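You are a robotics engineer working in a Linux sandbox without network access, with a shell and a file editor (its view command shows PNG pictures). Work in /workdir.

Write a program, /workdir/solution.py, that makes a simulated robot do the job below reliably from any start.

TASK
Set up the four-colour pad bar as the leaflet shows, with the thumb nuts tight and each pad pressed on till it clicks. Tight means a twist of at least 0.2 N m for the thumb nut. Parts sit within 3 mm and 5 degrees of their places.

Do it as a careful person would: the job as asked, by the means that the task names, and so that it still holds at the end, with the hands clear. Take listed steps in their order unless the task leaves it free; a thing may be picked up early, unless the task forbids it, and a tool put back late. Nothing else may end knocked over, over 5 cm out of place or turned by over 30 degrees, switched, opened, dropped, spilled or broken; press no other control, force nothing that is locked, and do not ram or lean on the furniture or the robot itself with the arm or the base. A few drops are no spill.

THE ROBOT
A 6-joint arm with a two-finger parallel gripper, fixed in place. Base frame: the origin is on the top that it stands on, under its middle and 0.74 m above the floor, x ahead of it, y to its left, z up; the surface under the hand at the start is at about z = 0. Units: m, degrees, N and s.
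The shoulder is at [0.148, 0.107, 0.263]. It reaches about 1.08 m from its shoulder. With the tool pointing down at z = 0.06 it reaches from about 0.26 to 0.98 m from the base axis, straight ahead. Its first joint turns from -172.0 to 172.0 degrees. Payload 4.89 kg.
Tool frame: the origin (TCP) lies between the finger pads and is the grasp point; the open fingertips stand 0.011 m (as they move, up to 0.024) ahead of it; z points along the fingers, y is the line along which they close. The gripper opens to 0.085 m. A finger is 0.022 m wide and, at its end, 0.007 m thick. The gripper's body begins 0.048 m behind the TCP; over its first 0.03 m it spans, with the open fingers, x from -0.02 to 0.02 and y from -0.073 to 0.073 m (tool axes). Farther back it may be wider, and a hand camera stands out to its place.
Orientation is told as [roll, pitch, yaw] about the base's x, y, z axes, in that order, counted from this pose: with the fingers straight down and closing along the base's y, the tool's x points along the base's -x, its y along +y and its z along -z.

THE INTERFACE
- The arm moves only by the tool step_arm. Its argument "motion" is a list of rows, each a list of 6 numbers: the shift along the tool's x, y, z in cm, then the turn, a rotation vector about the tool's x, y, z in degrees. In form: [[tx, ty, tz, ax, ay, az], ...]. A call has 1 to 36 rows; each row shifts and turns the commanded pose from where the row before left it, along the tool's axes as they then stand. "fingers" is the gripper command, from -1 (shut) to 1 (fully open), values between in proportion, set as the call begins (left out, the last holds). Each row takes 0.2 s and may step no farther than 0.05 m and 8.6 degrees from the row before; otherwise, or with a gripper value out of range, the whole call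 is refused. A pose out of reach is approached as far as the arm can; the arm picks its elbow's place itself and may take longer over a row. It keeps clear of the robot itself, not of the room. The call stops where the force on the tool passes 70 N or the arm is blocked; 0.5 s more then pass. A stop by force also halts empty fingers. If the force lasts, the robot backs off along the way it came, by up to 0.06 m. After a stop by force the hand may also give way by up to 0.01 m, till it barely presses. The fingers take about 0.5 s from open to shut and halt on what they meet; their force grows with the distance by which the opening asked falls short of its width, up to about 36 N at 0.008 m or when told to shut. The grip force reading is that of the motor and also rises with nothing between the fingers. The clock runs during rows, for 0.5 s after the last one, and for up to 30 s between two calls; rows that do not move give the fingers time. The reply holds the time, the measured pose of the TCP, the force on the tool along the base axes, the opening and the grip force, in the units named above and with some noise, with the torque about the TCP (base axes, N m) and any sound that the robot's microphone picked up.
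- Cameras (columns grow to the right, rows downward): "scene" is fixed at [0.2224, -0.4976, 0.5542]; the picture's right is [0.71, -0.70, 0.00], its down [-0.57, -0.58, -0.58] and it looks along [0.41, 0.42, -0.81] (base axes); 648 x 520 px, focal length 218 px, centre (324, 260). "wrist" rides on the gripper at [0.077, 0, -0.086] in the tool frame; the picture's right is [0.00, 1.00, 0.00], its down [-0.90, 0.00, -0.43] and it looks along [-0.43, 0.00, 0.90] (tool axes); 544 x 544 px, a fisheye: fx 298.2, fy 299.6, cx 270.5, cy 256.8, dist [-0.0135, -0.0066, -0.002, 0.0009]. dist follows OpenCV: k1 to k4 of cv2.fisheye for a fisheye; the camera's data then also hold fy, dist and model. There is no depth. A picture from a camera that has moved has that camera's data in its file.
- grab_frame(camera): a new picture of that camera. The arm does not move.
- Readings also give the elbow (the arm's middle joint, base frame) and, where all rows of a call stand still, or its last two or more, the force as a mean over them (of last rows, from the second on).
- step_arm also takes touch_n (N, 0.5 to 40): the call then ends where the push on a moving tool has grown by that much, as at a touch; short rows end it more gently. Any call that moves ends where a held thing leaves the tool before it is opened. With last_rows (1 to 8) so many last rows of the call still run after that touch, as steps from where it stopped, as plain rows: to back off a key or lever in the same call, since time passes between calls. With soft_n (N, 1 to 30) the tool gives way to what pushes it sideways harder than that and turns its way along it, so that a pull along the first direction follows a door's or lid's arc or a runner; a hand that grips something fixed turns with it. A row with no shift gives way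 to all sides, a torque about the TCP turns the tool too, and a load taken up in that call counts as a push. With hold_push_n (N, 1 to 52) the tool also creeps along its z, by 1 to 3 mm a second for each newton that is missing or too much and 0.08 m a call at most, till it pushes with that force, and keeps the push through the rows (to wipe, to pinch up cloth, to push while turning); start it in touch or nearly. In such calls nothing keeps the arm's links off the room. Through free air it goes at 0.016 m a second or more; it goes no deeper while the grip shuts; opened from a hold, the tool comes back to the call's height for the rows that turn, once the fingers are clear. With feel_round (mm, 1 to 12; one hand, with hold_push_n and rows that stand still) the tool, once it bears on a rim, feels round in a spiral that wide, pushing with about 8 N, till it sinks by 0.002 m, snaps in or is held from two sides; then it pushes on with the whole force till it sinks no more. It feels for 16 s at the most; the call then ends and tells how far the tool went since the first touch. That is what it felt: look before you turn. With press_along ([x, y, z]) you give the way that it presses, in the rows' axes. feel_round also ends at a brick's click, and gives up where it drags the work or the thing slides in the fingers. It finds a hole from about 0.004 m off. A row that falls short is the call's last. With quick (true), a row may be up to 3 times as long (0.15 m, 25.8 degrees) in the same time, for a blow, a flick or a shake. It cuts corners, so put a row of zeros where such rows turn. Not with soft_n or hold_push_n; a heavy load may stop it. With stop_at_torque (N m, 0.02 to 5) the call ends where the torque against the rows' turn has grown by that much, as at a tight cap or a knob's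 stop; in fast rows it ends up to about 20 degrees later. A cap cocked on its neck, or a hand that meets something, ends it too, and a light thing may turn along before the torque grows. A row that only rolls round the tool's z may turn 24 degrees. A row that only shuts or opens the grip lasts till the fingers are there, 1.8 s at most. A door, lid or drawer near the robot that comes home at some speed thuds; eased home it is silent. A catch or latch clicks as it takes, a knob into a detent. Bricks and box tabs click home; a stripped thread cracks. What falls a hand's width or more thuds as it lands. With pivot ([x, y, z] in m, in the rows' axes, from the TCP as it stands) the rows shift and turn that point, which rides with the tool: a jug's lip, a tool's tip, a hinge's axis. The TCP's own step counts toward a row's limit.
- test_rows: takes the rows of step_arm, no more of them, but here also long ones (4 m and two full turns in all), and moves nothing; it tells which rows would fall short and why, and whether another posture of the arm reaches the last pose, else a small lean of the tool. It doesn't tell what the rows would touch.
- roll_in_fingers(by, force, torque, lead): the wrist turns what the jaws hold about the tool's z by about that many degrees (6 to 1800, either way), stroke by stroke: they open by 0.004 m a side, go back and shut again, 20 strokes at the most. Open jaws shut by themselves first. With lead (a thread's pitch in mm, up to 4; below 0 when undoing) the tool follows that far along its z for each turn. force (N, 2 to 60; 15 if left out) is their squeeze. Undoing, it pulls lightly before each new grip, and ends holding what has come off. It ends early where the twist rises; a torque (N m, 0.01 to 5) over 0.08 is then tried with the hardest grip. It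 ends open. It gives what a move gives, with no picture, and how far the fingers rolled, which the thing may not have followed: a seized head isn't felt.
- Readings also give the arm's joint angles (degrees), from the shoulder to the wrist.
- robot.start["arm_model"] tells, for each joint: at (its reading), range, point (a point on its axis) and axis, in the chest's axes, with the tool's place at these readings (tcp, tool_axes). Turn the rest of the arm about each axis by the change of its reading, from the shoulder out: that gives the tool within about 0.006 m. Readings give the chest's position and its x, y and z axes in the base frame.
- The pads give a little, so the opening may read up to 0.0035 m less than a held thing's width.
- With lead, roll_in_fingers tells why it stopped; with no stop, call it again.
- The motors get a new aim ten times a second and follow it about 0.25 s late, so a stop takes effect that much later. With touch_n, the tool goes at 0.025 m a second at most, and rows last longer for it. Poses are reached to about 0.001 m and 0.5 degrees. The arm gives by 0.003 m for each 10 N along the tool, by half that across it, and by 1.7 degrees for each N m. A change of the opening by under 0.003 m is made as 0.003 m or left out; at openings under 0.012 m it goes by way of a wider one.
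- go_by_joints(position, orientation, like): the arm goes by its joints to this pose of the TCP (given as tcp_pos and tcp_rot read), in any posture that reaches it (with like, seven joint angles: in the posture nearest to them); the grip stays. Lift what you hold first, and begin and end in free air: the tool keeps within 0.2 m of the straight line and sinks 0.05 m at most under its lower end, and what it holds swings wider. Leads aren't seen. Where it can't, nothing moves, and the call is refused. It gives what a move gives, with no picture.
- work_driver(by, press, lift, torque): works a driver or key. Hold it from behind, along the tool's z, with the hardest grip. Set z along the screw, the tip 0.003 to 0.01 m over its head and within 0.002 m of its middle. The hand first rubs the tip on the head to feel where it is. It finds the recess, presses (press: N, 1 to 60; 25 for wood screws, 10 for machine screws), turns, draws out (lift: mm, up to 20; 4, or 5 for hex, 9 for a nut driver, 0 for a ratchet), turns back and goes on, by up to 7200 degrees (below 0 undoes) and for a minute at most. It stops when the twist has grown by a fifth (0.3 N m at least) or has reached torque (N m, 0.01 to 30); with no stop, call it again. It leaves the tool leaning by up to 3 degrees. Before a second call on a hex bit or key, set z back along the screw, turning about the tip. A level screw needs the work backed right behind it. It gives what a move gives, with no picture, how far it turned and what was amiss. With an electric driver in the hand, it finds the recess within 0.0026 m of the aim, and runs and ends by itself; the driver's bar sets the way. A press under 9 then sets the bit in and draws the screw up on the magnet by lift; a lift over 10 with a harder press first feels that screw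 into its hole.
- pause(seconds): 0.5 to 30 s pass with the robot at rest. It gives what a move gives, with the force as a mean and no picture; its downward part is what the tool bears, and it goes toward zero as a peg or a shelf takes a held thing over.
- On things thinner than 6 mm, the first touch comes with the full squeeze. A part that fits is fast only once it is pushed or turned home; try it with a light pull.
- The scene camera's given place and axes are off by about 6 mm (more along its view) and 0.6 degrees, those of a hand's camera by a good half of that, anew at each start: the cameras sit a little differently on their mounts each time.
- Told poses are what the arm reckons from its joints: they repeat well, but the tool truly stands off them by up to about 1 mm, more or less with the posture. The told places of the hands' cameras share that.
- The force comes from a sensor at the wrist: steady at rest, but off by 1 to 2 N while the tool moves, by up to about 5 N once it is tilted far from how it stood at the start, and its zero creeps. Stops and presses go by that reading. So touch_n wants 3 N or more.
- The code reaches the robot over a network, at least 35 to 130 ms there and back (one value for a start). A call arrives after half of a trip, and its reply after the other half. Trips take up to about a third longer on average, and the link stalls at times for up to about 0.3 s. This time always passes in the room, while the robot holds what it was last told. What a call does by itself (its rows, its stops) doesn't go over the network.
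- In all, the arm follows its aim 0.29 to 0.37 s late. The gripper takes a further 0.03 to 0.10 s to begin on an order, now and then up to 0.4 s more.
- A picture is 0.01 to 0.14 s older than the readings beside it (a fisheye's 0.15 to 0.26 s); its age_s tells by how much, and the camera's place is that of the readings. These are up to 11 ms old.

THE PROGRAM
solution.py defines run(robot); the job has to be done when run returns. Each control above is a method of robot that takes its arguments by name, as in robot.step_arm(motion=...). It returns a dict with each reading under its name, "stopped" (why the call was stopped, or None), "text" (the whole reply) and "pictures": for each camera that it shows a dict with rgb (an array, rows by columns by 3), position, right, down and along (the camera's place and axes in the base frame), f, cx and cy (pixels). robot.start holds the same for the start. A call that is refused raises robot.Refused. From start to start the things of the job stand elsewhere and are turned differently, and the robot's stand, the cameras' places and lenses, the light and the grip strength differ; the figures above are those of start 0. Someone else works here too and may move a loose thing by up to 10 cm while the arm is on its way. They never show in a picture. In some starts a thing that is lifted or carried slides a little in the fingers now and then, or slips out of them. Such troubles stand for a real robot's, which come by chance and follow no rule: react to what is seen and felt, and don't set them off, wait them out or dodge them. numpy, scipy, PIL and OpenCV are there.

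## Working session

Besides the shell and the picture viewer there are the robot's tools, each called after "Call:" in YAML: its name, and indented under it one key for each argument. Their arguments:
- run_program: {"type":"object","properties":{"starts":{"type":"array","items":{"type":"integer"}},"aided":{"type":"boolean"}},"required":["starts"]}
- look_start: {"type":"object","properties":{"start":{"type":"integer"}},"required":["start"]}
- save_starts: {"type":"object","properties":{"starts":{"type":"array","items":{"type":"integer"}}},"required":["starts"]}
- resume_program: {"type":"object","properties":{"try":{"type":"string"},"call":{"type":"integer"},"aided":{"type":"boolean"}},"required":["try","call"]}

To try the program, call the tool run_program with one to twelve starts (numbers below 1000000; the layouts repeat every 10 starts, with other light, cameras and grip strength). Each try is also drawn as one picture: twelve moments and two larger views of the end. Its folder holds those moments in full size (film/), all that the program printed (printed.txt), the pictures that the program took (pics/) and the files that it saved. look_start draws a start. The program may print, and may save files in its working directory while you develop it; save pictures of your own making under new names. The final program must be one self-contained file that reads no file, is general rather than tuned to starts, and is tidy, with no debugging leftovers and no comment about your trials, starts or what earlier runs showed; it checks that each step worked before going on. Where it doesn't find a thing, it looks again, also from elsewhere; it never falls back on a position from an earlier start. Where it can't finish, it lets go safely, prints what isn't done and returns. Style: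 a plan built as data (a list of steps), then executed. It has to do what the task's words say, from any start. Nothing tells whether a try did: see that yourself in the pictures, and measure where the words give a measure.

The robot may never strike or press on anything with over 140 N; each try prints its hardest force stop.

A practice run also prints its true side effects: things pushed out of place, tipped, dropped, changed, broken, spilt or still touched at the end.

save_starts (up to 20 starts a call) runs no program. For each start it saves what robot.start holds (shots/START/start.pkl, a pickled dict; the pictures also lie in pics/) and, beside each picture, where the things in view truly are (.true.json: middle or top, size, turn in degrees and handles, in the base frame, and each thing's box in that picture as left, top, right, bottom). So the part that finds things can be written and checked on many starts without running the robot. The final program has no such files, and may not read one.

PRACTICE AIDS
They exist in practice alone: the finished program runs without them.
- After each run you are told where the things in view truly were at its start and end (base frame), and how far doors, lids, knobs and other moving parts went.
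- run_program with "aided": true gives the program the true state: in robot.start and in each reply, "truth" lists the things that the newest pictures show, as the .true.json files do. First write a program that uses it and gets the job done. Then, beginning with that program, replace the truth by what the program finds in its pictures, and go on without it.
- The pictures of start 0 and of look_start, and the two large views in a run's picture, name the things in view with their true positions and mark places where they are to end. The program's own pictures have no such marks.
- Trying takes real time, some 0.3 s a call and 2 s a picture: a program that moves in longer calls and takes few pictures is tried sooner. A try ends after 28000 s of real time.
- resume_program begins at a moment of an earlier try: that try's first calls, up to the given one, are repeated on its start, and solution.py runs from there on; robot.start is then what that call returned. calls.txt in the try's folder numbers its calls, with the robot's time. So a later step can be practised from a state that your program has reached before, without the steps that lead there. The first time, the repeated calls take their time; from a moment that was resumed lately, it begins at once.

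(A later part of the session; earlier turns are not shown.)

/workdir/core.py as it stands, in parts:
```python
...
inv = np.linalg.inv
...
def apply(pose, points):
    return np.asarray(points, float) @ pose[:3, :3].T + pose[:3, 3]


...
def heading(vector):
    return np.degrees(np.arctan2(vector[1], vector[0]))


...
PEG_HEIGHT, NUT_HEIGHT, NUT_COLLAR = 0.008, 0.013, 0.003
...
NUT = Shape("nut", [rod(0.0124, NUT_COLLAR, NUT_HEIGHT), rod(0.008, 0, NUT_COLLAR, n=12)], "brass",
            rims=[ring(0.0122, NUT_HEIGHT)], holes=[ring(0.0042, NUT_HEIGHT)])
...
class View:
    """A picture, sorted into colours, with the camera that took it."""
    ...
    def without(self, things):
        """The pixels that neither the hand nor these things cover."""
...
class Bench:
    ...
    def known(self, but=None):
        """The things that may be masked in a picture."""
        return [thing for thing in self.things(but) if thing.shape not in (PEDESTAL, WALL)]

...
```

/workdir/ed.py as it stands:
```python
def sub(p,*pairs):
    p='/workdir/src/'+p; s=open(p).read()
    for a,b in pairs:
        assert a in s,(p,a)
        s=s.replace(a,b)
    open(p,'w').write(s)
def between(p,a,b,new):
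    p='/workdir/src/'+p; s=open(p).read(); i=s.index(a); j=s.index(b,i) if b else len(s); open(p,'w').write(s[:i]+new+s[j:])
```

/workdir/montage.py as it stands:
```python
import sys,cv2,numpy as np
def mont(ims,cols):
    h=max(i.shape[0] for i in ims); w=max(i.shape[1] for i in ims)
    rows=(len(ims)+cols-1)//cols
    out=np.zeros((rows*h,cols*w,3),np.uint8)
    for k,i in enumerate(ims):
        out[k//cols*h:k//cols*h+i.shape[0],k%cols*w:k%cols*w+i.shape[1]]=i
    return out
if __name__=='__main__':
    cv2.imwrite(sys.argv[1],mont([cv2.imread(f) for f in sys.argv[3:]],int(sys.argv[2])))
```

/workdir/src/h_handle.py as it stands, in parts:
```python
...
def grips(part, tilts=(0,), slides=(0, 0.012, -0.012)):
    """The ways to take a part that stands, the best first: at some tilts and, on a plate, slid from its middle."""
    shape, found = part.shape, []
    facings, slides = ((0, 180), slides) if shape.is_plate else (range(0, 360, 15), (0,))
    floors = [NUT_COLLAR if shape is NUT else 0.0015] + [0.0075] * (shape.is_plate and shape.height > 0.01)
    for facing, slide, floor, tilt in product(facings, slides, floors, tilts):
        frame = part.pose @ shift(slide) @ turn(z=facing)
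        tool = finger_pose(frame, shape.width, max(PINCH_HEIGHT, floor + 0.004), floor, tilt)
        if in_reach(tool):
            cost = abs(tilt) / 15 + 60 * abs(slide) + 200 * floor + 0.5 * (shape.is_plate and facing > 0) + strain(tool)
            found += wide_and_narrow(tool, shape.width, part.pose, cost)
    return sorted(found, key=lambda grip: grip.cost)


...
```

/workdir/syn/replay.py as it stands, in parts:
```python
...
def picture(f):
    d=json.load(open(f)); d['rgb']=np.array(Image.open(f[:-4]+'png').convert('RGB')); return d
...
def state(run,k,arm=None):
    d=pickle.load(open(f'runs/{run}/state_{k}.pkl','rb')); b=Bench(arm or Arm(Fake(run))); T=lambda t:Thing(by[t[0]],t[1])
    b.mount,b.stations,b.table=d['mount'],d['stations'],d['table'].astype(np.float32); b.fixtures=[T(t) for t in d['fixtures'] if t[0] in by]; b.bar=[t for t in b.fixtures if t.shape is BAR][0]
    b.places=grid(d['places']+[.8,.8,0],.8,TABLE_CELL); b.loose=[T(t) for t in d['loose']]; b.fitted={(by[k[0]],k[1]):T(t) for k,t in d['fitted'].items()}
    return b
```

Call:
run_program:
  starts: [30,33,38,40,42,45,47,49]

```text
start 30: the program ran to its end; ended at 124 s after 82 calls; force stops 0; side effects: none; picture: runs/030_start30/film.png
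truly, at the start (base frame, m): spacer block middle [0.359, -0.168, 0.004], turned -139.0 degrees; pad holder middle [0.586, -0.753, 0.009], turned -54.0 degrees; spacer block middle [0.19, -0.323, 0.01], turned -162.0 degrees; pad holder middle [0.698, -0.443, 0.009], turned -148.0 degrees; spacer block middle [0.212, -0.19, 0.006], turned -68.0 degrees; pad holder middle [0.725, -0.794, 0.009], turned 158.0 degrees; spacer block middle [0.292, -0.256, 0.008], turned 138.0 degrees; pad holder middle [0.698, -0.642, 0.009], turned 94.0 degrees; thumb nut middle [0.363, -0.535, 0.007], turned -11.0 degrees; silicone pad middle [0.473, -0.325, 0.02], turned 4.0 degrees; thumb nut middle [0.522, -0.385, 0.007], turned 141.0 degrees; silicone pad middle [0.311, -0.625, 0.022], turned -145.0 degrees; thumb nut middle [0.418, -0.607, 0.007], turned 137.0 degrees; silicone pad middle [0.248, -0.543, 0.026], turned -43.0 degrees; thumb nut middle [0.436, -0.551, 0.007], turned 36.0 degrees; silicone pad middle [0.571, -0.578, 0.024], turned 42.0 degrees
truly, at the end (base frame, m): spacer block middle [0.359, -0.168, 0.004], turned -139.0 degrees; pad holder middle [0.586, -0.753, 0.009], turned -54.0 degrees; spacer block middle [0.19, -0.323, 0.01], turned -162.0 degrees; pad holder middle [0.698, -0.443, 0.009], turned -148.0 degrees; spacer block middle [0.212, -0.19, 0.006], turned -68.0 degrees; spacer block middle [0.292, -0.256, 0.008], turned 138.0 degrees; pad holder middle [0.698, -0.642, 0.009], turned 94.0 degrees; thumb nut middle [0.363, -0.535, 0.007], turned -11.0 degrees; silicone pad middle [0.473, -0.325, 0.02], turned 4.0 degrees; thumb nut middle [0.522, -0.385, 0.007], turned 141.0 degrees; silicone pad middle [0.311, -0.625, 0.022], turned -145.0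 degrees; thumb nut middle [0.418, -0.607, 0.007], turned 137.0 degrees; silicone pad middle [0.248, -0.543, 0.026], turned -43.0 degrees; thumb nut middle [0.436, -0.551, 0.007], turned 36.0 degrees; silicone pad middle [0.571, -0.578, 0.024], turned 42.0 degrees; leaflet middle [0.563, -0.143, 0.133], turned -52.0 degrees
Stopped, because can't multiply sequence by non-int of type 'numpy.bool'. Not done: the spacer of the green station, the spacer of the red station, the spacer of the blue station, the spacer of the yellow station, the holder of the green station, the holder of the red station, the holder of the blue station, the holder of the yellow station, the nut of the green station, the nut of the red station, the nut of the blue station, the nut of the yellow station, the pad of the green station, the pad of the red station, the pad of the blue station, the pad of the yellow station.

start 33: the program ran to its end; ended at 109 s after 84 calls; force stops 0; side effects: none; picture: runs/030_start33/film.png
truly, at the start (base frame, m): spacer block middle [0.259, -0.196, 0.004], turned 14.0 degrees; pad holder middle [0.455, -0.703, 0.009], turned -151.0 degrees; spacer block middle [-0.04, -0.258, 0.01], turned -50.0 degrees; pad holder middle [0.632, -0.781, 0.009], turned 119.0 degrees; spacer block middle [0.136, -0.421, 0.006], turned -79.0 degrees; pad holder middle [0.593, -0.61, 0.009], turned 21.0 degrees; spacer block middle [0.132, -0.566, 0.008], turned -151.0 degrees; pad holder middle [0.367, -0.597, 0.009], turned 6.0 degrees; thumb nut middle [0.196, -0.271, 0.007], turned -72.0 degrees; silicone pad middle [0.206, -0.511, 0.02], turned -76.0 degrees; thumb nut middle [0.276, -0.666, 0.007], turned -6.0 degrees; silicone pad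 middle [0.384, -0.739, 0.022], turned 150.0 degrees; thumb nut middle [0.307, -0.709, 0.007], turned -4.0 degrees; silicone pad middle [0.387, -0.339, 0.026], turned -167.0 degrees; thumb nut middle [0.006, -0.388, 0.007], turned 117.0 degrees; silicone pad middle [0.409, -0.824, 0.024], turned 26.0 degrees
truly, at the end (base frame, m): spacer block middle [0.259, -0.196, 0.004], turned 14.0 degrees; pad holder middle [0.455, -0.703, 0.009], turned -151.0 degrees; spacer block middle [-0.04, -0.258, 0.01], turned -50.0 degrees; pad holder middle [0.632, -0.781, 0.009], turned 119.0 degrees; spacer block middle [0.136, -0.421, 0.006], turned -79.0 degrees; pad holder middle [0.593, -0.61, 0.009], turned 21.0 degrees; spacer block middle [0.132, -0.566, 0.008], turned -151.0 degrees; pad holder middle [0.367, -0.597, 0.009], turned 6.0 degrees; thumb nut middle [0.196, -0.271, 0.007], turned -72.0 degrees; silicone pad middle [0.206, -0.511, 0.02], turned -76.0 degrees; thumb nut middle [0.276, -0.666, 0.007], turned -6.0 degrees; silicone pad middle [0.384, -0.739, 0.022], turned 150.0 degrees; thumb nut middle [0.307, -0.709, 0.007], turned -4.0 degrees; silicone pad middle [0.387, -0.339, 0.026], turned -167.0 degrees; thumb nut middle [0.006, -0.388, 0.007], turned 117.0 degrees; silicone pad middle [0.409, -0.824, 0.024], turned 26.0 degrees
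Stopped, because can't multiply sequence by non-int of type 'numpy.bool'. Not done: the spacer of the green station, the spacer of the red station, the spacer of the blue station, the spacer of the yellow station, the holder of the green station, the holder of the red station, the holder of the blue station, the holder of the yellow station, the nut of the green station, the nut of the red station, the nut of the blue station, the nut of the yellow station, the pad of the green station, the pad of the red station, the pad of the blue station, the pad of the yellow station.

start 38: the program ran to its end; ended at 105 s after 84 calls; force stops 0; side effects: none; picture: runs/030_start38/film.png
truly, at the start (base frame, m): spacer block middle [0.608, -0.651, 0.004], turned -47.0 degrees; pad holder middle [0.253, -0.133, 0.009], turned 124.0 degrees; spacer block middle [0.642, -0.429, 0.01], turned 59.0 degrees; pad holder middle [0.489, -0.288, 0.009], turned -133.0 degrees; spacer block middle [0.477, -0.502, 0.006], turned -146.0 degrees; pad holder middle [0.132, -0.433, 0.009], turned -149.0 degrees; spacer block middle [0.666, -0.743, 0.008], turned -38.0 degrees; pad holder middle [0.391, -0.202, 0.009], turned -28.0 degrees; thumb nut middle [0.252, -0.517, 0.007], turned -136.0 degrees; silicone pad middle [0.327, -0.314, 0.02], turned 142.0 degrees; thumb nut middle [0.465, -0.35, 0.007], turned -84.0 degrees; silicone pad middle [0.292, -0.617, 0.022], turned 154.0 degrees; thumb nut middle [0.169, -0.313, 0.007], turned -50.0 degrees; silicone pad middle [0.526, -0.427, 0.026], turned -170.0 degrees; thumb nut middle [0.35, -0.701, 0.007], turned -61.0 degrees; silicone pad middle [0.424, -0.392, 0.024], turned -132.0 degrees
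truly, at the end (base frame, m): spacer block middle [0.608, -0.651, 0.004], turned -47.0 degrees; pad holder middle [0.253, -0.133, 0.009], turned 124.0 degrees; spacer block middle [0.642, -0.429, 0.01], turned 59.0 degrees; pad holder middle [0.489, -0.288, 0.009], turned -133.0 degrees; spacer block middle [0.477, -0.502, 0.006], turned -146.0 degrees; pad holder middle [0.132, -0.433, 0.009], turned -149.0 degrees; spacer block middle [0.666, -0.743, 0.008], turned -38.0 degrees; pad holder middle [0.391, -0.202, 0.009], turned -28.0 degrees; thumb nut middle [0.252, -0.517, 0.007], turned -136.0 degrees; silicone pad middle [0.327, -0.314, 0.02], turned 142.0 degrees; thumb nut middle [0.465, -0.35, 0.007], turned -84.0 degrees; silicone pad middle [0.292, -0.617, 0.022], turned 154.0 degrees; thumb nut middle [0.169, -0.313, 0.007], turned -50.0 degrees; silicone pad middle [0.526, -0.427, 0.026], turned -170.0 degrees; thumb nut middle [0.35, -0.701, 0.007], turned -61.0 degrees; silicone pad middle [0.424, -0.392, 0.024], turned -132.0 degrees
Stopped, because can't multiply sequence by non-int of type 'numpy.bool'. Not done: the spacer of the green station, the spacer of the red station, the spacer of the blue station, the spacer of the yellow station, the holder of the green station, the holder of the red station, the holder of the blue station, the holder of the yellow station, the nut of the green station, the nut of the red station, the nut of the blue station, the nut of the yellow station, the pad of the green station, the pad of the red station, the pad of the blue station, the pad of the yellow station.

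start 40: the program ran to its end; ended at 109 s after 83 calls; force stops 0; side effects: none; picture: runs/030_start40/film.png
truly, at the start (base frame, m): spacer block middle [0.359, -0.168, 0.004], turned -139.0 degrees; pad holder middle [0.586, -0.753, 0.009], turned -54.0 degrees; spacer block middle [0.19, -0.323, 0.01], turned -162.0 degrees; pad holder middle [0.698, -0.443, 0.009], turned -148.0 degrees; spacer block middle [0.212, -0.19, 0.006], turned -68.0 degrees; pad holder middle [0.725, -0.794, 0.009], turned 158.0 degrees; spacer block middle [0.292, -0.256, 0.008], turned 138.0 degrees; pad holder middle [0.698, -0.642, 0.009], turned 94.0 degrees; thumb nut middle [0.363, -0.535, 0.007], turned -11.0 degrees; silicone pad middle [0.473, -0.325, 0.02], turned 4.0 degrees; thumb nut middle [0.522, -0.385, 0.007], turned 141.0 degrees; silicone pad middle [0.311, -0.625, 0.022], turned -145.0 degrees; thumb nut middle [0.418, -0.607, 0.007], turned 137.0 degrees; silicone pad middle [0.248, -0.543, 0.026], turned -43.0 degrees; thumb nut middle [0.436, -0.551, 0.007], turned 36.0 degrees; silicone pad middle [0.571, -0.578, 0.024], turned 42.0 degrees
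truly, at the end (base frame, m): spacer block middle [0.359, -0.168, 0.004], turned -139.0 degrees; pad holder middle [0.586, -0.753, 0.009], turned -54.0 degrees; spacer block middle [0.19, -0.323, 0.01], turned -162.0 degrees; pad holder middle [0.698, -0.443, 0.009], turned -148.0 degrees; spacer block middle [0.212, -0.19, 0.006], turned -68.0 degrees; pad holder middle [0.725, -0.794, 0.009], turned 158.0 degrees; spacer block middle [0.292, -0.256, 0.008], turned 138.0 degrees; pad holder middle [0.698, -0.642, 0.009], turned 94.0 degrees; thumb nut middle [0.363, -0.535, 0.007], turned -11.0 degrees; silicone pad middle [0.473, -0.325, 0.02], turned 4.0 degrees; thumb nut middle [0.522, -0.385, 0.007], turned 141.0 degrees; silicone pad middle [0.311, -0.625, 0.022], turned -145.0 degrees; thumb nut middle [0.418, -0.607, 0.007], turned 137.0 degrees; silicone pad middle [0.248, -0.543, 0.026], turned -43.0 degrees; thumb nut middle [0.436, -0.551, 0.007], turned 36.0 degrees; silicone pad middle [0.571, -0.578, 0.024], turned 42.0 degrees
Stopped, because can't multiply sequence by non-int of type 'numpy.bool'. Not done: the spacer of the green station, the spacer of the red station, the spacer of the blue station, the spacer of the yellow station, the holder of the green station, the holder of the red station, the holder of the blue station, the holder of the yellow station, the nut of the green station, the nut of the red station, the nut of the blue station, the nut of the yellow station, the pad of the green station, the pad of the red station, the pad of the blue station, the pad of the yellow station.

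start 42: the program ran to its end; ended at 117 s after 83 calls; force stops 0; side effects: none; picture: runs/030_start42/film.png
truly, at the start (base frame, m): spacer block middle [0.284, -0.164, 0.004], turned -82.0 degrees; pad holder middle [0.76, -0.189, 0.009], turned 179.0 degrees; spacer block middle [0.462, -0.255, 0.01], turned -52.0 degrees; pad holder middle [0.861, -0.008, 0.009], turned -179.0 degrees; spacer block middle [0.272, -0.028, 0.006], turned 3.0 degrees; pad holder middle [0.654, -0.168, 0.009], turned 39.0 degrees; spacer block middle [0.331, -0.28, 0.008], turned 21.0 degrees; pad holder middle [0.996, -0.112, 0.009], turned -82.0 degrees; thumb nut middle [0.398, 0.112, 0.007], turned -20.0 degrees; silicone pad middle [0.841, -0.132, 0.02], turned 132.0 degrees; thumb nut middle [0.319, 0.069, 0.007], turned -91.0 degrees; silicone pad middle [0.459, -0.157, 0.022], turned 166.0 degrees; thumb nut middle [0.393, 0.031, 0.007], turned -155.0 degrees; silicone pad middle [0.354, -0.034, 0.026], turned 157.0 degrees; thumb nut middle [0.973, -0.28, 0.007], turned 105.0 degrees; silicone pad middle [0.619, -0.285, 0.024], turned 44.0 degrees
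truly, at the end (base frame, m): spacer block middle [0.284, -0.164, 0.004], turned -82.0 degrees; pad holder middle [0.76, -0.189, 0.009], turned 179.0 degrees; spacer block middle [0.462, -0.255, 0.01], turned -52.0 degrees; pad holder middle [0.861, -0.008, 0.009], turned -179.0 degrees; spacer block middle [0.272, -0.028, 0.006], turned 3.0 degrees; pad holder middle [0.654, -0.168, 0.009], turned 39.0 degrees; spacer block middle [0.331, -0.28, 0.008], turned 21.0 degrees; pad holder middle [0.996, -0.112, 0.009], turned -82.0 degrees; thumb nut middle [0.398, 0.112, 0.007], turned -20.0 degrees; silicone pad middle [0.841, -0.132, 0.02], turned 132.0 degrees; thumb nut middle [0.319, 0.069, 0.007], turned -91.0 degrees; silicone pad middle [0.459, -0.157, 0.022], turned 166.0 degrees; thumb nut middle [0.393, 0.031, 0.007], turned -155.0 degrees; silicone pad middle [0.354, -0.034, 0.026], turned 157.0 degrees; thumb nut middle [0.973, -0.28, 0.007], turned 105.0 degrees; silicone pad middle [0.619, -0.285, 0.024], turned 44.0 degrees
Stopped, because can't multiply sequence by non-int of type 'numpy.bool'. Not done: the spacer of the green station, the spacer of the red station, the spacer of the blue station, the spacer of the yellow station, the holder of the green station, the holder of the red station, the holder of the blue station, the holder of the yellow station, the nut of the green station, the nut of the red station, the nut of the blue station, the nut of the yellow station, the pad of the green station, the pad of the red station, the pad of the blue station, the pad of the yellow station.

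start 45: the program ran to its end; ended at 111 s after 88 calls; force stops 0; side effects: none; picture: runs/030_start45/film.png
truly, at the start (base frame, m): spacer block middle [0.089, 0.347, 0.004], turned 114.0 degrees; pad holder middle [0.222, 0.652, 0.009], turned -95.0 degrees; spacer block middle [0.329, 0.453, 0.01], turned -146.0 degrees; pad holder middle [0.164, 0.945, 0.009], turned 143.0 degrees; spacer block middle [0.072, 0.251, 0.006], turned 58.0 degrees; pad holder middle [0.041, 0.841, 0.009], turned -127.0 degrees; spacer block middle [0.239, 0.28, 0.008], turned -9.0 degrees; pad holder middle [0.286, 0.875, 0.009], turned 106.0 degrees; thumb nut middle [0.009, 0.478, 0.007], turned 120.0 degrees; silicone pad middle [0.201, 0.556, 0.02], turned -81.0 degrees; thumb nut middle [0.016, 0.644, 0.007], turned 144.0 degrees; silicone pad middle [0.182, 0.763, 0.022], turned -98.0 degrees; thumb nut middle [0.243, 0.719, 0.007], turned 133.0 degrees; silicone pad middle [0.201, 0.422, 0.026], turned 14.0 degrees; thumb nut middle [0.296, 0.557, 0.007], turned -44.0 degrees; silicone pad middle [0.336, 0.726, 0.024], turned 173.0 degrees
truly, at the end (base frame, m): spacer block middle [0.089, 0.347, 0.004], turned 114.0 degrees; pad holder middle [0.222, 0.652, 0.009], turned -95.0 degrees; spacer block middle [0.329, 0.453, 0.01], turned -146.0 degrees; pad holder middle [0.164, 0.945, 0.009], turned 143.0 degrees; spacer block middle [0.072, 0.251, 0.006], turned 58.0 degrees; pad holder middle [0.041, 0.841, 0.009], turned -127.0 degrees; spacer block middle [0.239, 0.28, 0.008], turned -9.0 degrees; pad holder middle [0.286, 0.875, 0.009], turned 106.0 degrees; thumb nut middle [0.009, 0.478, 0.007], turned 120.0 degrees; silicone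 pad middle [0.201, 0.556, 0.02], turned -81.0 degrees; thumb nut middle [0.016, 0.644, 0.007], turned 144.0 degrees; silicone pad middle [0.182, 0.763, 0.022], turned -98.0 degrees; thumb nut middle [0.243, 0.719, 0.007], turned 133.0 degrees; silicone pad middle [0.201, 0.422, 0.026], turned 14.0 degrees; thumb nut middle [0.296, 0.557, 0.007], turned -44.0 degrees; silicone pad middle [0.336, 0.726, 0.024], turned 173.0 degrees
Stopped, because can't multiply sequence by non-int of type 'numpy.bool'. Not done: the spacer of the green station, the spacer of the red station, the spacer of the blue station, the spacer of the yellow station, the holder of the green station, the holder of the red station, the holder of the blue station, the holder of the yellow station, the nut of the green station, the nut of the red station, the nut of the blue station, the nut of the yellow station, the pad of the green station, the pad of the red station, the pad of the blue station, the pad of the yellow station.

start 47: the program ran to its end; ended at 109 s after 84 calls; force stops 0; side effects: none; picture: runs/030_start47/film.png
truly, at the start (base frame, m): spacer block middle [0.358, 0.051, 0.004], turned 40.0 degrees; pad holder middle [0.893, -0.282, 0.009], turned -6.0 degrees; spacer block middle [0.39, -0.282, 0.01], turned -140.0 degrees; pad holder middle [1.004, -0.273, 0.009], turned -154.0 degrees; spacer block middle [0.267, -0.038, 0.006], turned -176.0 degrees; pad holder middle [0.793, -0.234, 0.009], turned -79.0 degrees; spacer block middle [0.251, -0.306, 0.008], turned 98.0 degrees; pad holder middle [0.937, -0.037, 0.009], turned 58.0 degrees; thumb nut middle [0.661, -0.195, 0.007], turned -1.0 degrees; silicone pad middle [0.57, 0.002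, 0.02], turned 34.0 degrees; thumb nut middle [0.401, -0.074, 0.007], turned 66.0 degrees; silicone pad middle [0.516, -0.276, 0.022], turned 22.0 degrees; thumb nut middle [0.352, -0.177, 0.007], turned 137.0 degrees; silicone pad middle [0.47, -0.187, 0.026], turned 29.0 degrees; thumb nut middle [0.676, -0.243, 0.007], turned -27.0 degrees; silicone pad middle [0.809, -0.014, 0.024], turned -69.0 degrees
truly, at the end (base frame, m): spacer block middle [0.358, 0.051, 0.004], turned 40.0 degrees; pad holder middle [0.893, -0.282, 0.009], turned -6.0 degrees; spacer block middle [0.39, -0.282, 0.01], turned -140.0 degrees; pad holder middle [1.004, -0.273, 0.009], turned -154.0 degrees; spacer block middle [0.267, -0.038, 0.006], turned -176.0 degrees; pad holder middle [0.793, -0.234, 0.009], turned -79.0 degrees; spacer block middle [0.251, -0.306, 0.008], turned 98.0 degrees; pad holder middle [0.937, -0.037, 0.009], turned 58.0 degrees; thumb nut middle [0.661, -0.195, 0.007], turned -1.0 degrees; silicone pad middle [0.57, 0.002, 0.02], turned 34.0 degrees; thumb nut middle [0.401, -0.074, 0.007], turned 66.0 degrees; silicone pad middle [0.516, -0.276, 0.022], turned 22.0 degrees; thumb nut middle [0.352, -0.177, 0.007], turned 137.0 degrees; silicone pad middle [0.47, -0.187, 0.026], turned 29.0 degrees; thumb nut middle [0.676, -0.243, 0.007], turned -27.0 degrees; silicone pad middle [0.809, -0.014, 0.024], turned -69.0 degrees
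Stopped, because can't multiply sequence by non-int of type 'numpy.bool'. Not done: the spacer of the green station, the spacer of the red station, the spacer of the blue station, the spacer of the yellow station, the holder of the green station, the holder of the red station, the holder of the blue station, the holder of the yellow station, the nut of the green station, the nut of the red station, the nut of the blue station, the nut of the yellow station, the pad of the green station, the pad of the red station, the pad of the blue station, the pad of the yellow station.

start 49: the program ran to its end; ended at 106 s after 83 calls; force stops 0; side effects: none; picture: runs/030_start49/film.png
truly, at the start (base frame, m): spacer block middle [0.323, -0.118, 0.004], turned -14.0 degrees; pad holder middle [0.801, -0.672, 0.009], turned 28.0 degrees; spacer block middle [0.225, -0.365, 0.01], turned -58.0 degrees; pad holder middle [0.658, -0.689, 0.009], turned 124.0 degrees; spacer block middle [0.408, -0.038, 0.006], turned 92.0 degrees; pad holder middle [0.761, -0.517, 0.009], turned -170.0 degrees; spacer block middle [0.181, -0.262, 0.008], turned 139.0 degrees; pad holder middle [0.613, -0.578, 0.009], turned 115.0 degrees; thumb nut middle [0.524, -0.608, 0.007], turned 141.0 degrees; silicone pad middle [0.556, -0.678, 0.02], turned -59.0 degrees; thumb nut middle [0.362, -0.327, 0.007], turned -59.0 degrees; silicone pad middle [0.642, -0.372, 0.022], turned 107.0 degrees; thumb nut middle [0.41, -0.576, 0.007], turned -156.0 degrees; silicone pad middle [0.353, -0.423, 0.026], turned 150.0 degrees; thumb nut middle [0.328, -0.554, 0.007], turned -139.0 degrees; silicone pad middle [0.467, -0.523, 0.024], turned -102.0 degrees
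truly, at the end (base frame, m): spacer block middle [0.323, -0.118, 0.004], turned -14.0 degrees; pad holder middle [0.801, -0.672, 0.009], turned 28.0 degrees; spacer block middle [0.225, -0.365, 0.01], turned -58.0 degrees; pad holder middle [0.658, -0.689, 0.009], turned 124.0 degrees; spacer block middle [0.408, -0.038, 0.006], turned 92.0 degrees; pad holder middle [0.761, -0.517, 0.009], turned -170.0 degrees; spacer block middle [0.181, -0.262, 0.008], turned 139.0 degrees; pad holder middle [0.613, -0.578, 0.009], turned 115.0 degrees; thumb nut middle [0.524, -0.608, 0.007], turned 141.0 degrees; silicone pad middle [0.556, -0.678, 0.02], turned -59.0 degrees; thumb nut middle [0.362, -0.327, 0.007], turned -59.0 degrees; silicone pad middle [0.642, -0.372, 0.022], turned 107.0 degrees; thumb nut middle [0.41, -0.576, 0.007], turned -156.0 degrees; silicone pad middle [0.353, -0.423, 0.026], turned 150.0 degrees; thumb nut middle [0.328, -0.554, 0.007], turned -139.0 degrees; silicone pad middle [0.467, -0.523, 0.024], turned -102.0 degrees
Stopped, because can't multiply sequence by non-int of type 'numpy.bool'. Not done: the spacer of the green station, the spacer of the red station, the spacer of the blue station, the spacer of the yellow station, the holder of the green station, the holder of the red station, the holder of the blue station, the holder of the yellow station, the nut of the green station, the nut of the red station, the nut of the blue station, the nut of the yellow station, the pad of the green station, the pad of the red station, the pad of the blue station, the pad of the yellow station.
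```

```bash
cd /workdir && python - <<'EOF'
from ed import *
sub('h_handle.py',
('''    floors = [NUT_COLLAR if shape is NUT else 0.0015] + [0.0075] * (shape.is_plate and shape.height > 0.01)
''','''    is_thick = shape.is_plate and shape.height > 0.01
    floors = (NUT_COLLAR,) if shape is NUT else (0.0015, 0.0075) if is_thick else (0.0015,)
'''))
EOF
./build.sh && export OMP_NUM_THREADS=1 OPENBLAS_NUM_THREADS=1 && python w9.py "[26,40,29]"; python w5.py 2>&1 | cut -c1-170 | grep -v "^  \."; for s in 30 33 38 40 42 45 47 49; do grep "\['green\|\['red" runs/030_start$s/log.txt | tr -cd ',' | wc -c; done
```

```text
26 ok 8 [] 9
40 ok 5 [] 8
29 ok 4 [] 7
nut truth [0.571, -0.359, 0.012] 90 blob rank [3, 332, 158, 104, 449]
    n 108 0.3 0.2 ('to', 14, 'tilt', 131, 'final', 154, 'cam high', 0.041999999999999996, np.float64(2.82), array([ 0.,  0., 20.]))
red pad truth [0.541, -0.306, 0.029] 25 blob rank [2, 62]
    n 658 0.2 0.5 ('to', 0, 'tilt', 168, 'final', 158, 'cam high', np.float64(0.06), np.float64(1.32), array([-6.5, -0. , 18.2]))
yellow pad truth [0.634, -0.556, 0.022] 151 blob rank [7, 173, 209, 351]
    n 334 0.5 0.1 ('to', 90, 'tilt', 180, 'final', 120, 'cam high', np.float64(0.06), np.float64(0.38), array([ 1.  ,  0.  , 14.93]))
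red spacer truth [0.299, -0.431, 0.01] 180 blob rank [27, 33, 281]
yellow spacer truth [0.434, -0.558, 0.02] 165 blob rank [33, 29, 189, 153, 245]
    n 934 0.3 0.4 ('to', 0, 'tilt', 171, 'final', 168, 'cam high', np.float64(0.058), np.float64(1.46), array([ 6.5,  0. , 18.5]))
holder truth [0.604, -0.5, 0.015] 17 blob rank [10, 76, 39, 414]
    n 36 0.0 0.1 ('to', 0, 'tilt', 164, 'final', 180, 'cam high', np.float64(0.058), np.float64(1.25), array([20.  ,  0.  , 18.52]))
nut truth [0.457, -0.604, 0.007] 0 blob rank [4, 267, 184]
green pad truth [0.472, -0.325, 0.02] 97 blob rank [11]
    n 274 0.2 0.4 ('to', 14, 'tilt', 159, 'final', 119, 'cam low', np.float64(0.06), np.float64(3.94), array([-6.5,  0. , 13.2]))
7
15
15
15
15
15
15
15
```

```bash
cd /workdir && head -12 runs/030_start30/log.txt | cut -c1-250; python - <<'EOF'
import glob,cv2
from montage import mont
fs=[f for f in sorted(glob.glob('runs/030_start30/pics/*_wrist.png'))][1:9]
cv2.imwrite('v/a.png',mont([cv2.resize(cv2.imread(f),(450,450)) for f in fs],4))
EOF
```

```text
  . bar marks 0.663
  . mount [-0.28  2.67 -0.12] [-0.16  0.33 -0.19]
  . mount [-1.54  2.85  1.54] [ 0.12  0.34 -0.18]
  . green station [0.05 0.1 ]
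  . red station [0.12 0.05]
  . blue station [-0.15 -0.08]
  . yellow station [-0.1  -0.12]
  . ['green spacer', 'blue spacer', 'yellow spacer', 'yellow pad', 'holder', 'holder', 'holder', 'holder']
  . == green spacer green 104.7
  . SETBACK Traceback (most recent call last):
  File "solution.py", line 1781, in persist
    action()
```

View /workdir/v/a.png

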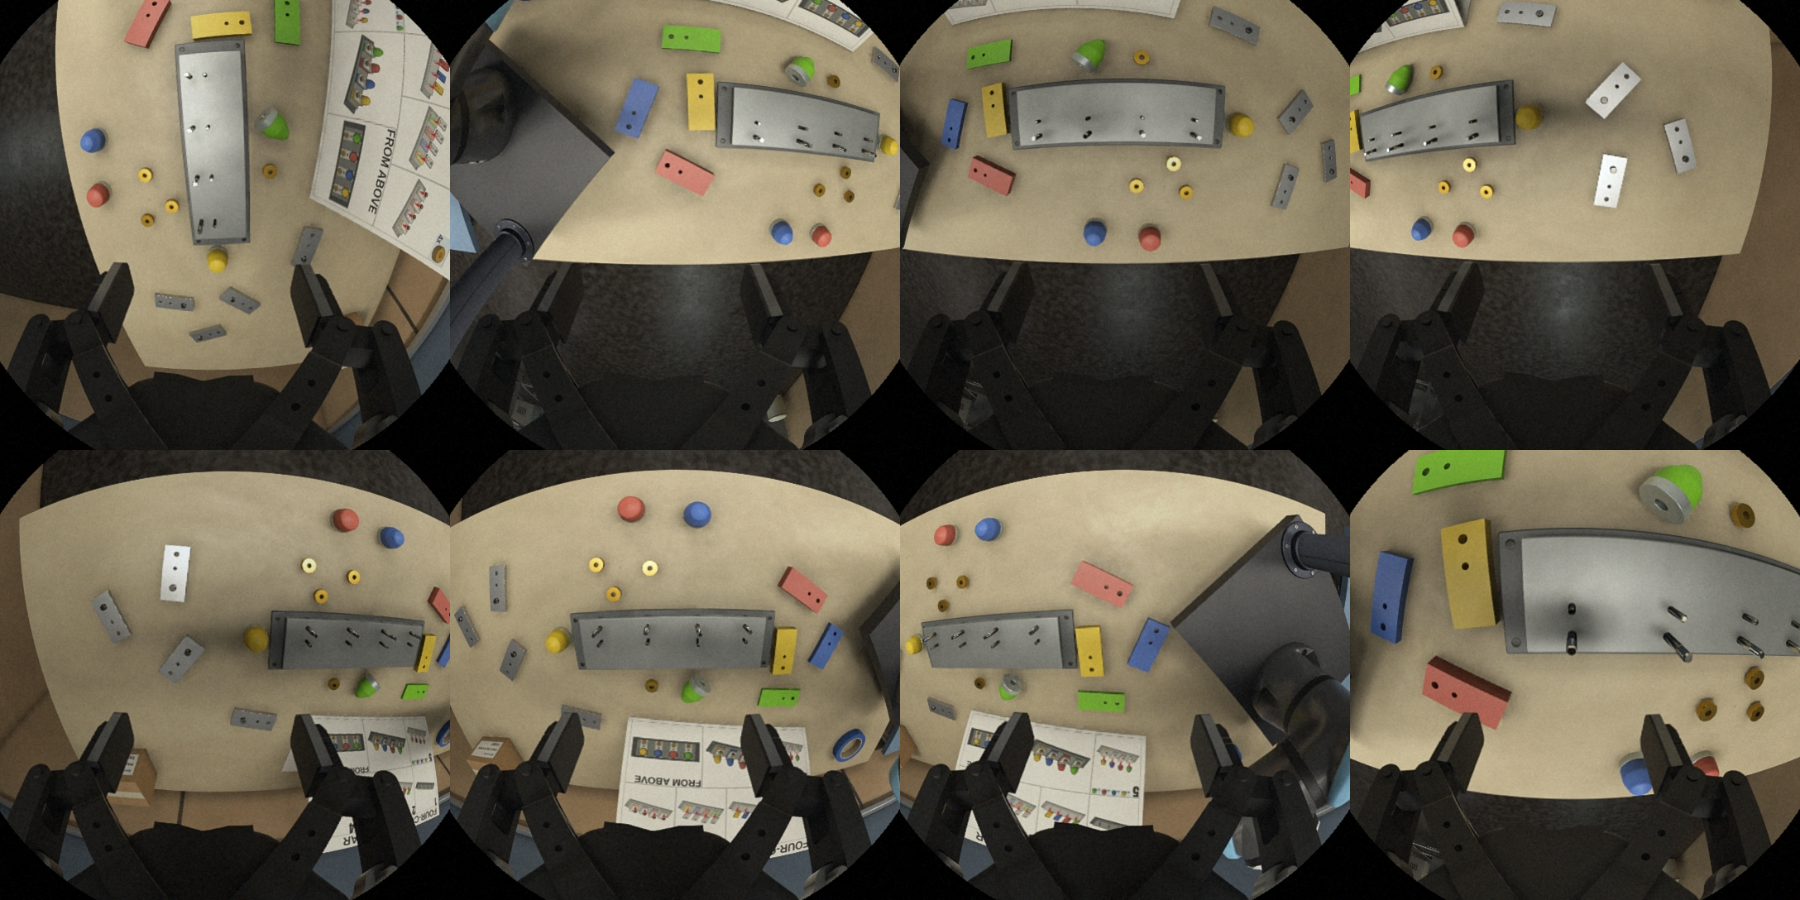

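```bash
cd /workdir && cat > w11.py <<'EOF'
from replay import *
import core
b=state('030_start30',0)
print(b.bar.pose.round(3),[(t.shape.name,apply(inv(b.bar.pose),t.pose[:3,3]).round(3),round(heading((inv(b.bar.pose)@t.pose)[:,0]))) for t in b.fixtures])
fs=[f for f in sorted(glob.glob('runs/030_start30/pics/*_wrist.json')) if 'true' not in f][2:8]
views=[View(picture(f),b.mount) for f in fs]
ims=[]
for v in views[:3]+views[4:5]:
    im=np.zeros(v.rgb.shape,np.uint8)
    for n,c in dict(table=(90,130,150),steel=(200,200,200),green=(0,255,0),red=(0,0,255),blue=(255,0,0),brass=(0,140,255),yellow=(0,255,255)).items(): im[v.colours[n]>0]=c
    im[v.without(b.known()[:2])==0]//=3
    ims.append(im)
from montage import mont
cv2.imwrite('v/a.png',mont(ims,4))
EOF
python w11.py
```

```text
[[ 0.71  0.71  0.    0.42]
 [-0.71  0.71  0.   -0.42]
 [ 0.    0.    1.    0.  ]
 [ 0.    0.    0.    1.  ]] [('pedestal', array([-0.6,  0. ,  0. ]), 45), ('bar', array([0., 0., 0.]), 0), ('leaflet', array([-0.11,  0.2 ,  0.  ]), -9)]
```

View /workdir/v/a.png

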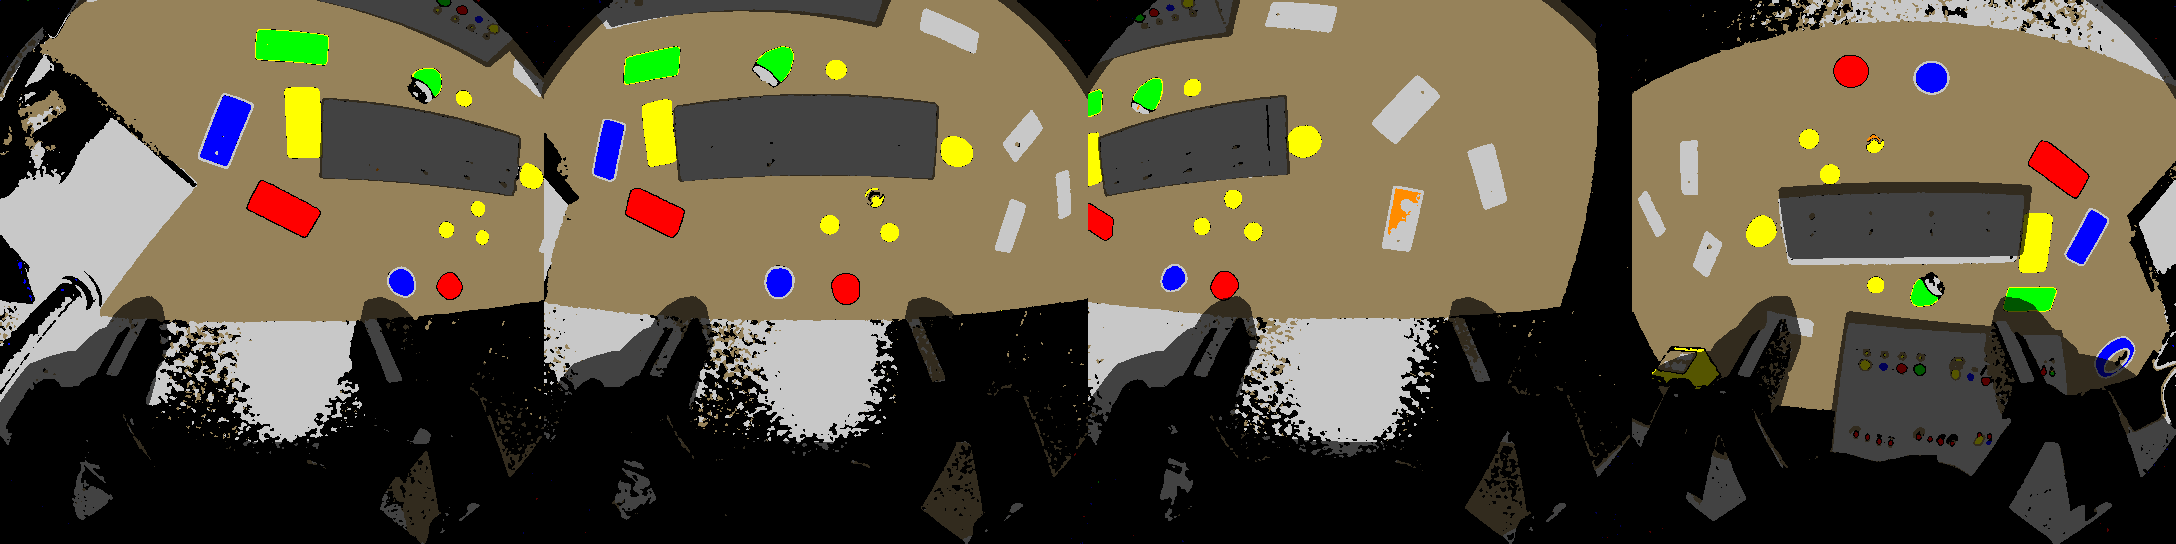

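```bash
cd /workdir; ls; wc -l src/*; cat build.sh final.sh; cat replay.py
```

```text
R.pkl
b1.py
b2.py
b3.py
b4.py
bars.pkl
bars2.pkl
build.sh
cal.pkl
core.py
core_syn.py
data.py
drops.py
dv.py
e1.py
e2.py
e3.py
ed.py
final.sh
geo.py
harness.py
lg.sh
lib0.py
mk.py
montage.py
pics
pr.sh
replay.py
runs
shots
sol_015.py
solution.py
src
src_before_wrap
st.py
start0
stray.py
syn
syn_a.txt
syn_b.txt
syn_c.txt
t1.py
t2.py
t3.py
t4.py
t5.py
t6.py
t7.py
t8.py
t9.py
u1.py
u2.py
u3.py
u4.py
v
w1.py
w10.py
w11.py
w2.py
w3.py
w4.py
w5.py
w6.py
w7.py
w8.py
w9.py
x1.py
x2.py
   92 src/a_geometry.py
  136 src/b_shapes.py
  129 src/c_view.py
  138 src/d_fit.py
  243 src/e_find.py
  193 src/f_arm.py
  235 src/g_bench.py
  392 src/h_handle.py
  163 src/i_mount.py
   35 src/x_debug.py
   59 src/z_run.py
 1815 total
#!/bin/sh
cd /workdir; cat src/[a-y]_*.py > core.py; cat core.py ${1:-src/z_run.py} > solution.py
#!/bin/sh
cd /workdir
cat src/[a-i]_*.py src/z_run.py | grep -v -E '^\s*(note|log|trace|keep_picture|dump_state)\(' | python -c "
import sys,re
print(re.sub(r'\n{4,}','\n\n\n',sys.stdin.read()).replace('\n\n# -----','\n\n\n# -----').replace('\n\n\n\n# ---','\n\n\n# ---').replace('Rotation\n\n\n# ---','Rotation\n\n# ---').rstrip())" > solution.py
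python -c "import solution"
from core import *
import core, json, glob, time
from PIL import Image
def picture(f):
    d=json.load(open(f)); d['rgb']=np.array(Image.open(f[:-4]+'png').convert('RGB')); return d
class Fake:
    def __init__(s,run):
        fs=[f for f in sorted(glob.glob(f'runs/{run}/pics/*_wrist.json')) if 'true' not in f]
        s.fs=fs[1:]; w=picture(fs[0]); s.pose=View(w,CAMERA_MOUNT).tool; s.gap=.085
        s.start=s.reply(); s.start['pictures']=dict(wrist=w,scene=picture(f'runs/{run}/pics/000_scene.json'))
    def reply(s):
        return dict(t=0,tcp_pos=s.pose[:3,3],tcp_rot=Rotation.from_matrix((s.pose@turn(y=180))[:3,:3]).as_euler('xyz',degrees=True),finger_gap=s.gap,wrist_force=[0,0,0],text='',stopped=None)
    def step_arm(s,motion,**k):
        for r in motion: s.pose=s.pose@shift(*np.array(r[:3])/100)@turn(*r[3:])
        return s.reply()
    def grab_frame(s,camera): return dict(pictures=dict(wrist=picture(s.fs.pop(0))))
    def test_rows(s,motion): return ''
def surveyed(run):
    a=Arm(Fake(run)); b=Bench(a); b.survey(); return b
def draw(b,extra=()):
    im=cv2.cvtColor(np.clip(b.table*2500+(b.table>0)*60,0,255).astype(np.uint8),cv2.COLOR_GRAY2BGR); im=cv2.resize(im,None,fx=2,fy=2)
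    for t in b.things()+list(extra): cv2.polylines(im,[cv2.convexHull((b.cells(t.corners)*2).round().astype(np.int32))],True,(0,0,255),1)
    return im[::-1].copy()
if __name__=='__main__':
    import sys; from montage import mont
    cv2.imwrite('v/a.png',mont([draw(surveyed(r)) for r in sys.argv[1:]],3))
by={s.name:s for s in [*KIT,BAR,STUDS,LEAFLET,PEDESTAL]}
def state(run,k,arm=None):
    d=pickle.load(open(f'runs/{run}/state_{k}.pkl','rb')); b=Bench(arm or Arm(Fake(run))); T=lambda t:Thing(by[t[0]],t[1])
    b.mount,b.stations,b.table=d['mount'],d['stations'],d['table'].astype(np.float32); b.fixtures=[T(t) for t in d['fixtures'] if t[0] in by]; b.bar=[t for t in b.fixtures if t.shape is BAR][0]
    b.places=grid(d['places']+[.8,.8,0],.8,TABLE_CELL); b.loose=[T(t) for t in d['loose']]; b.fitted={(by[k[0]],k[1]):T(t) for k,t in d['fitted'].items()}
    return b
```

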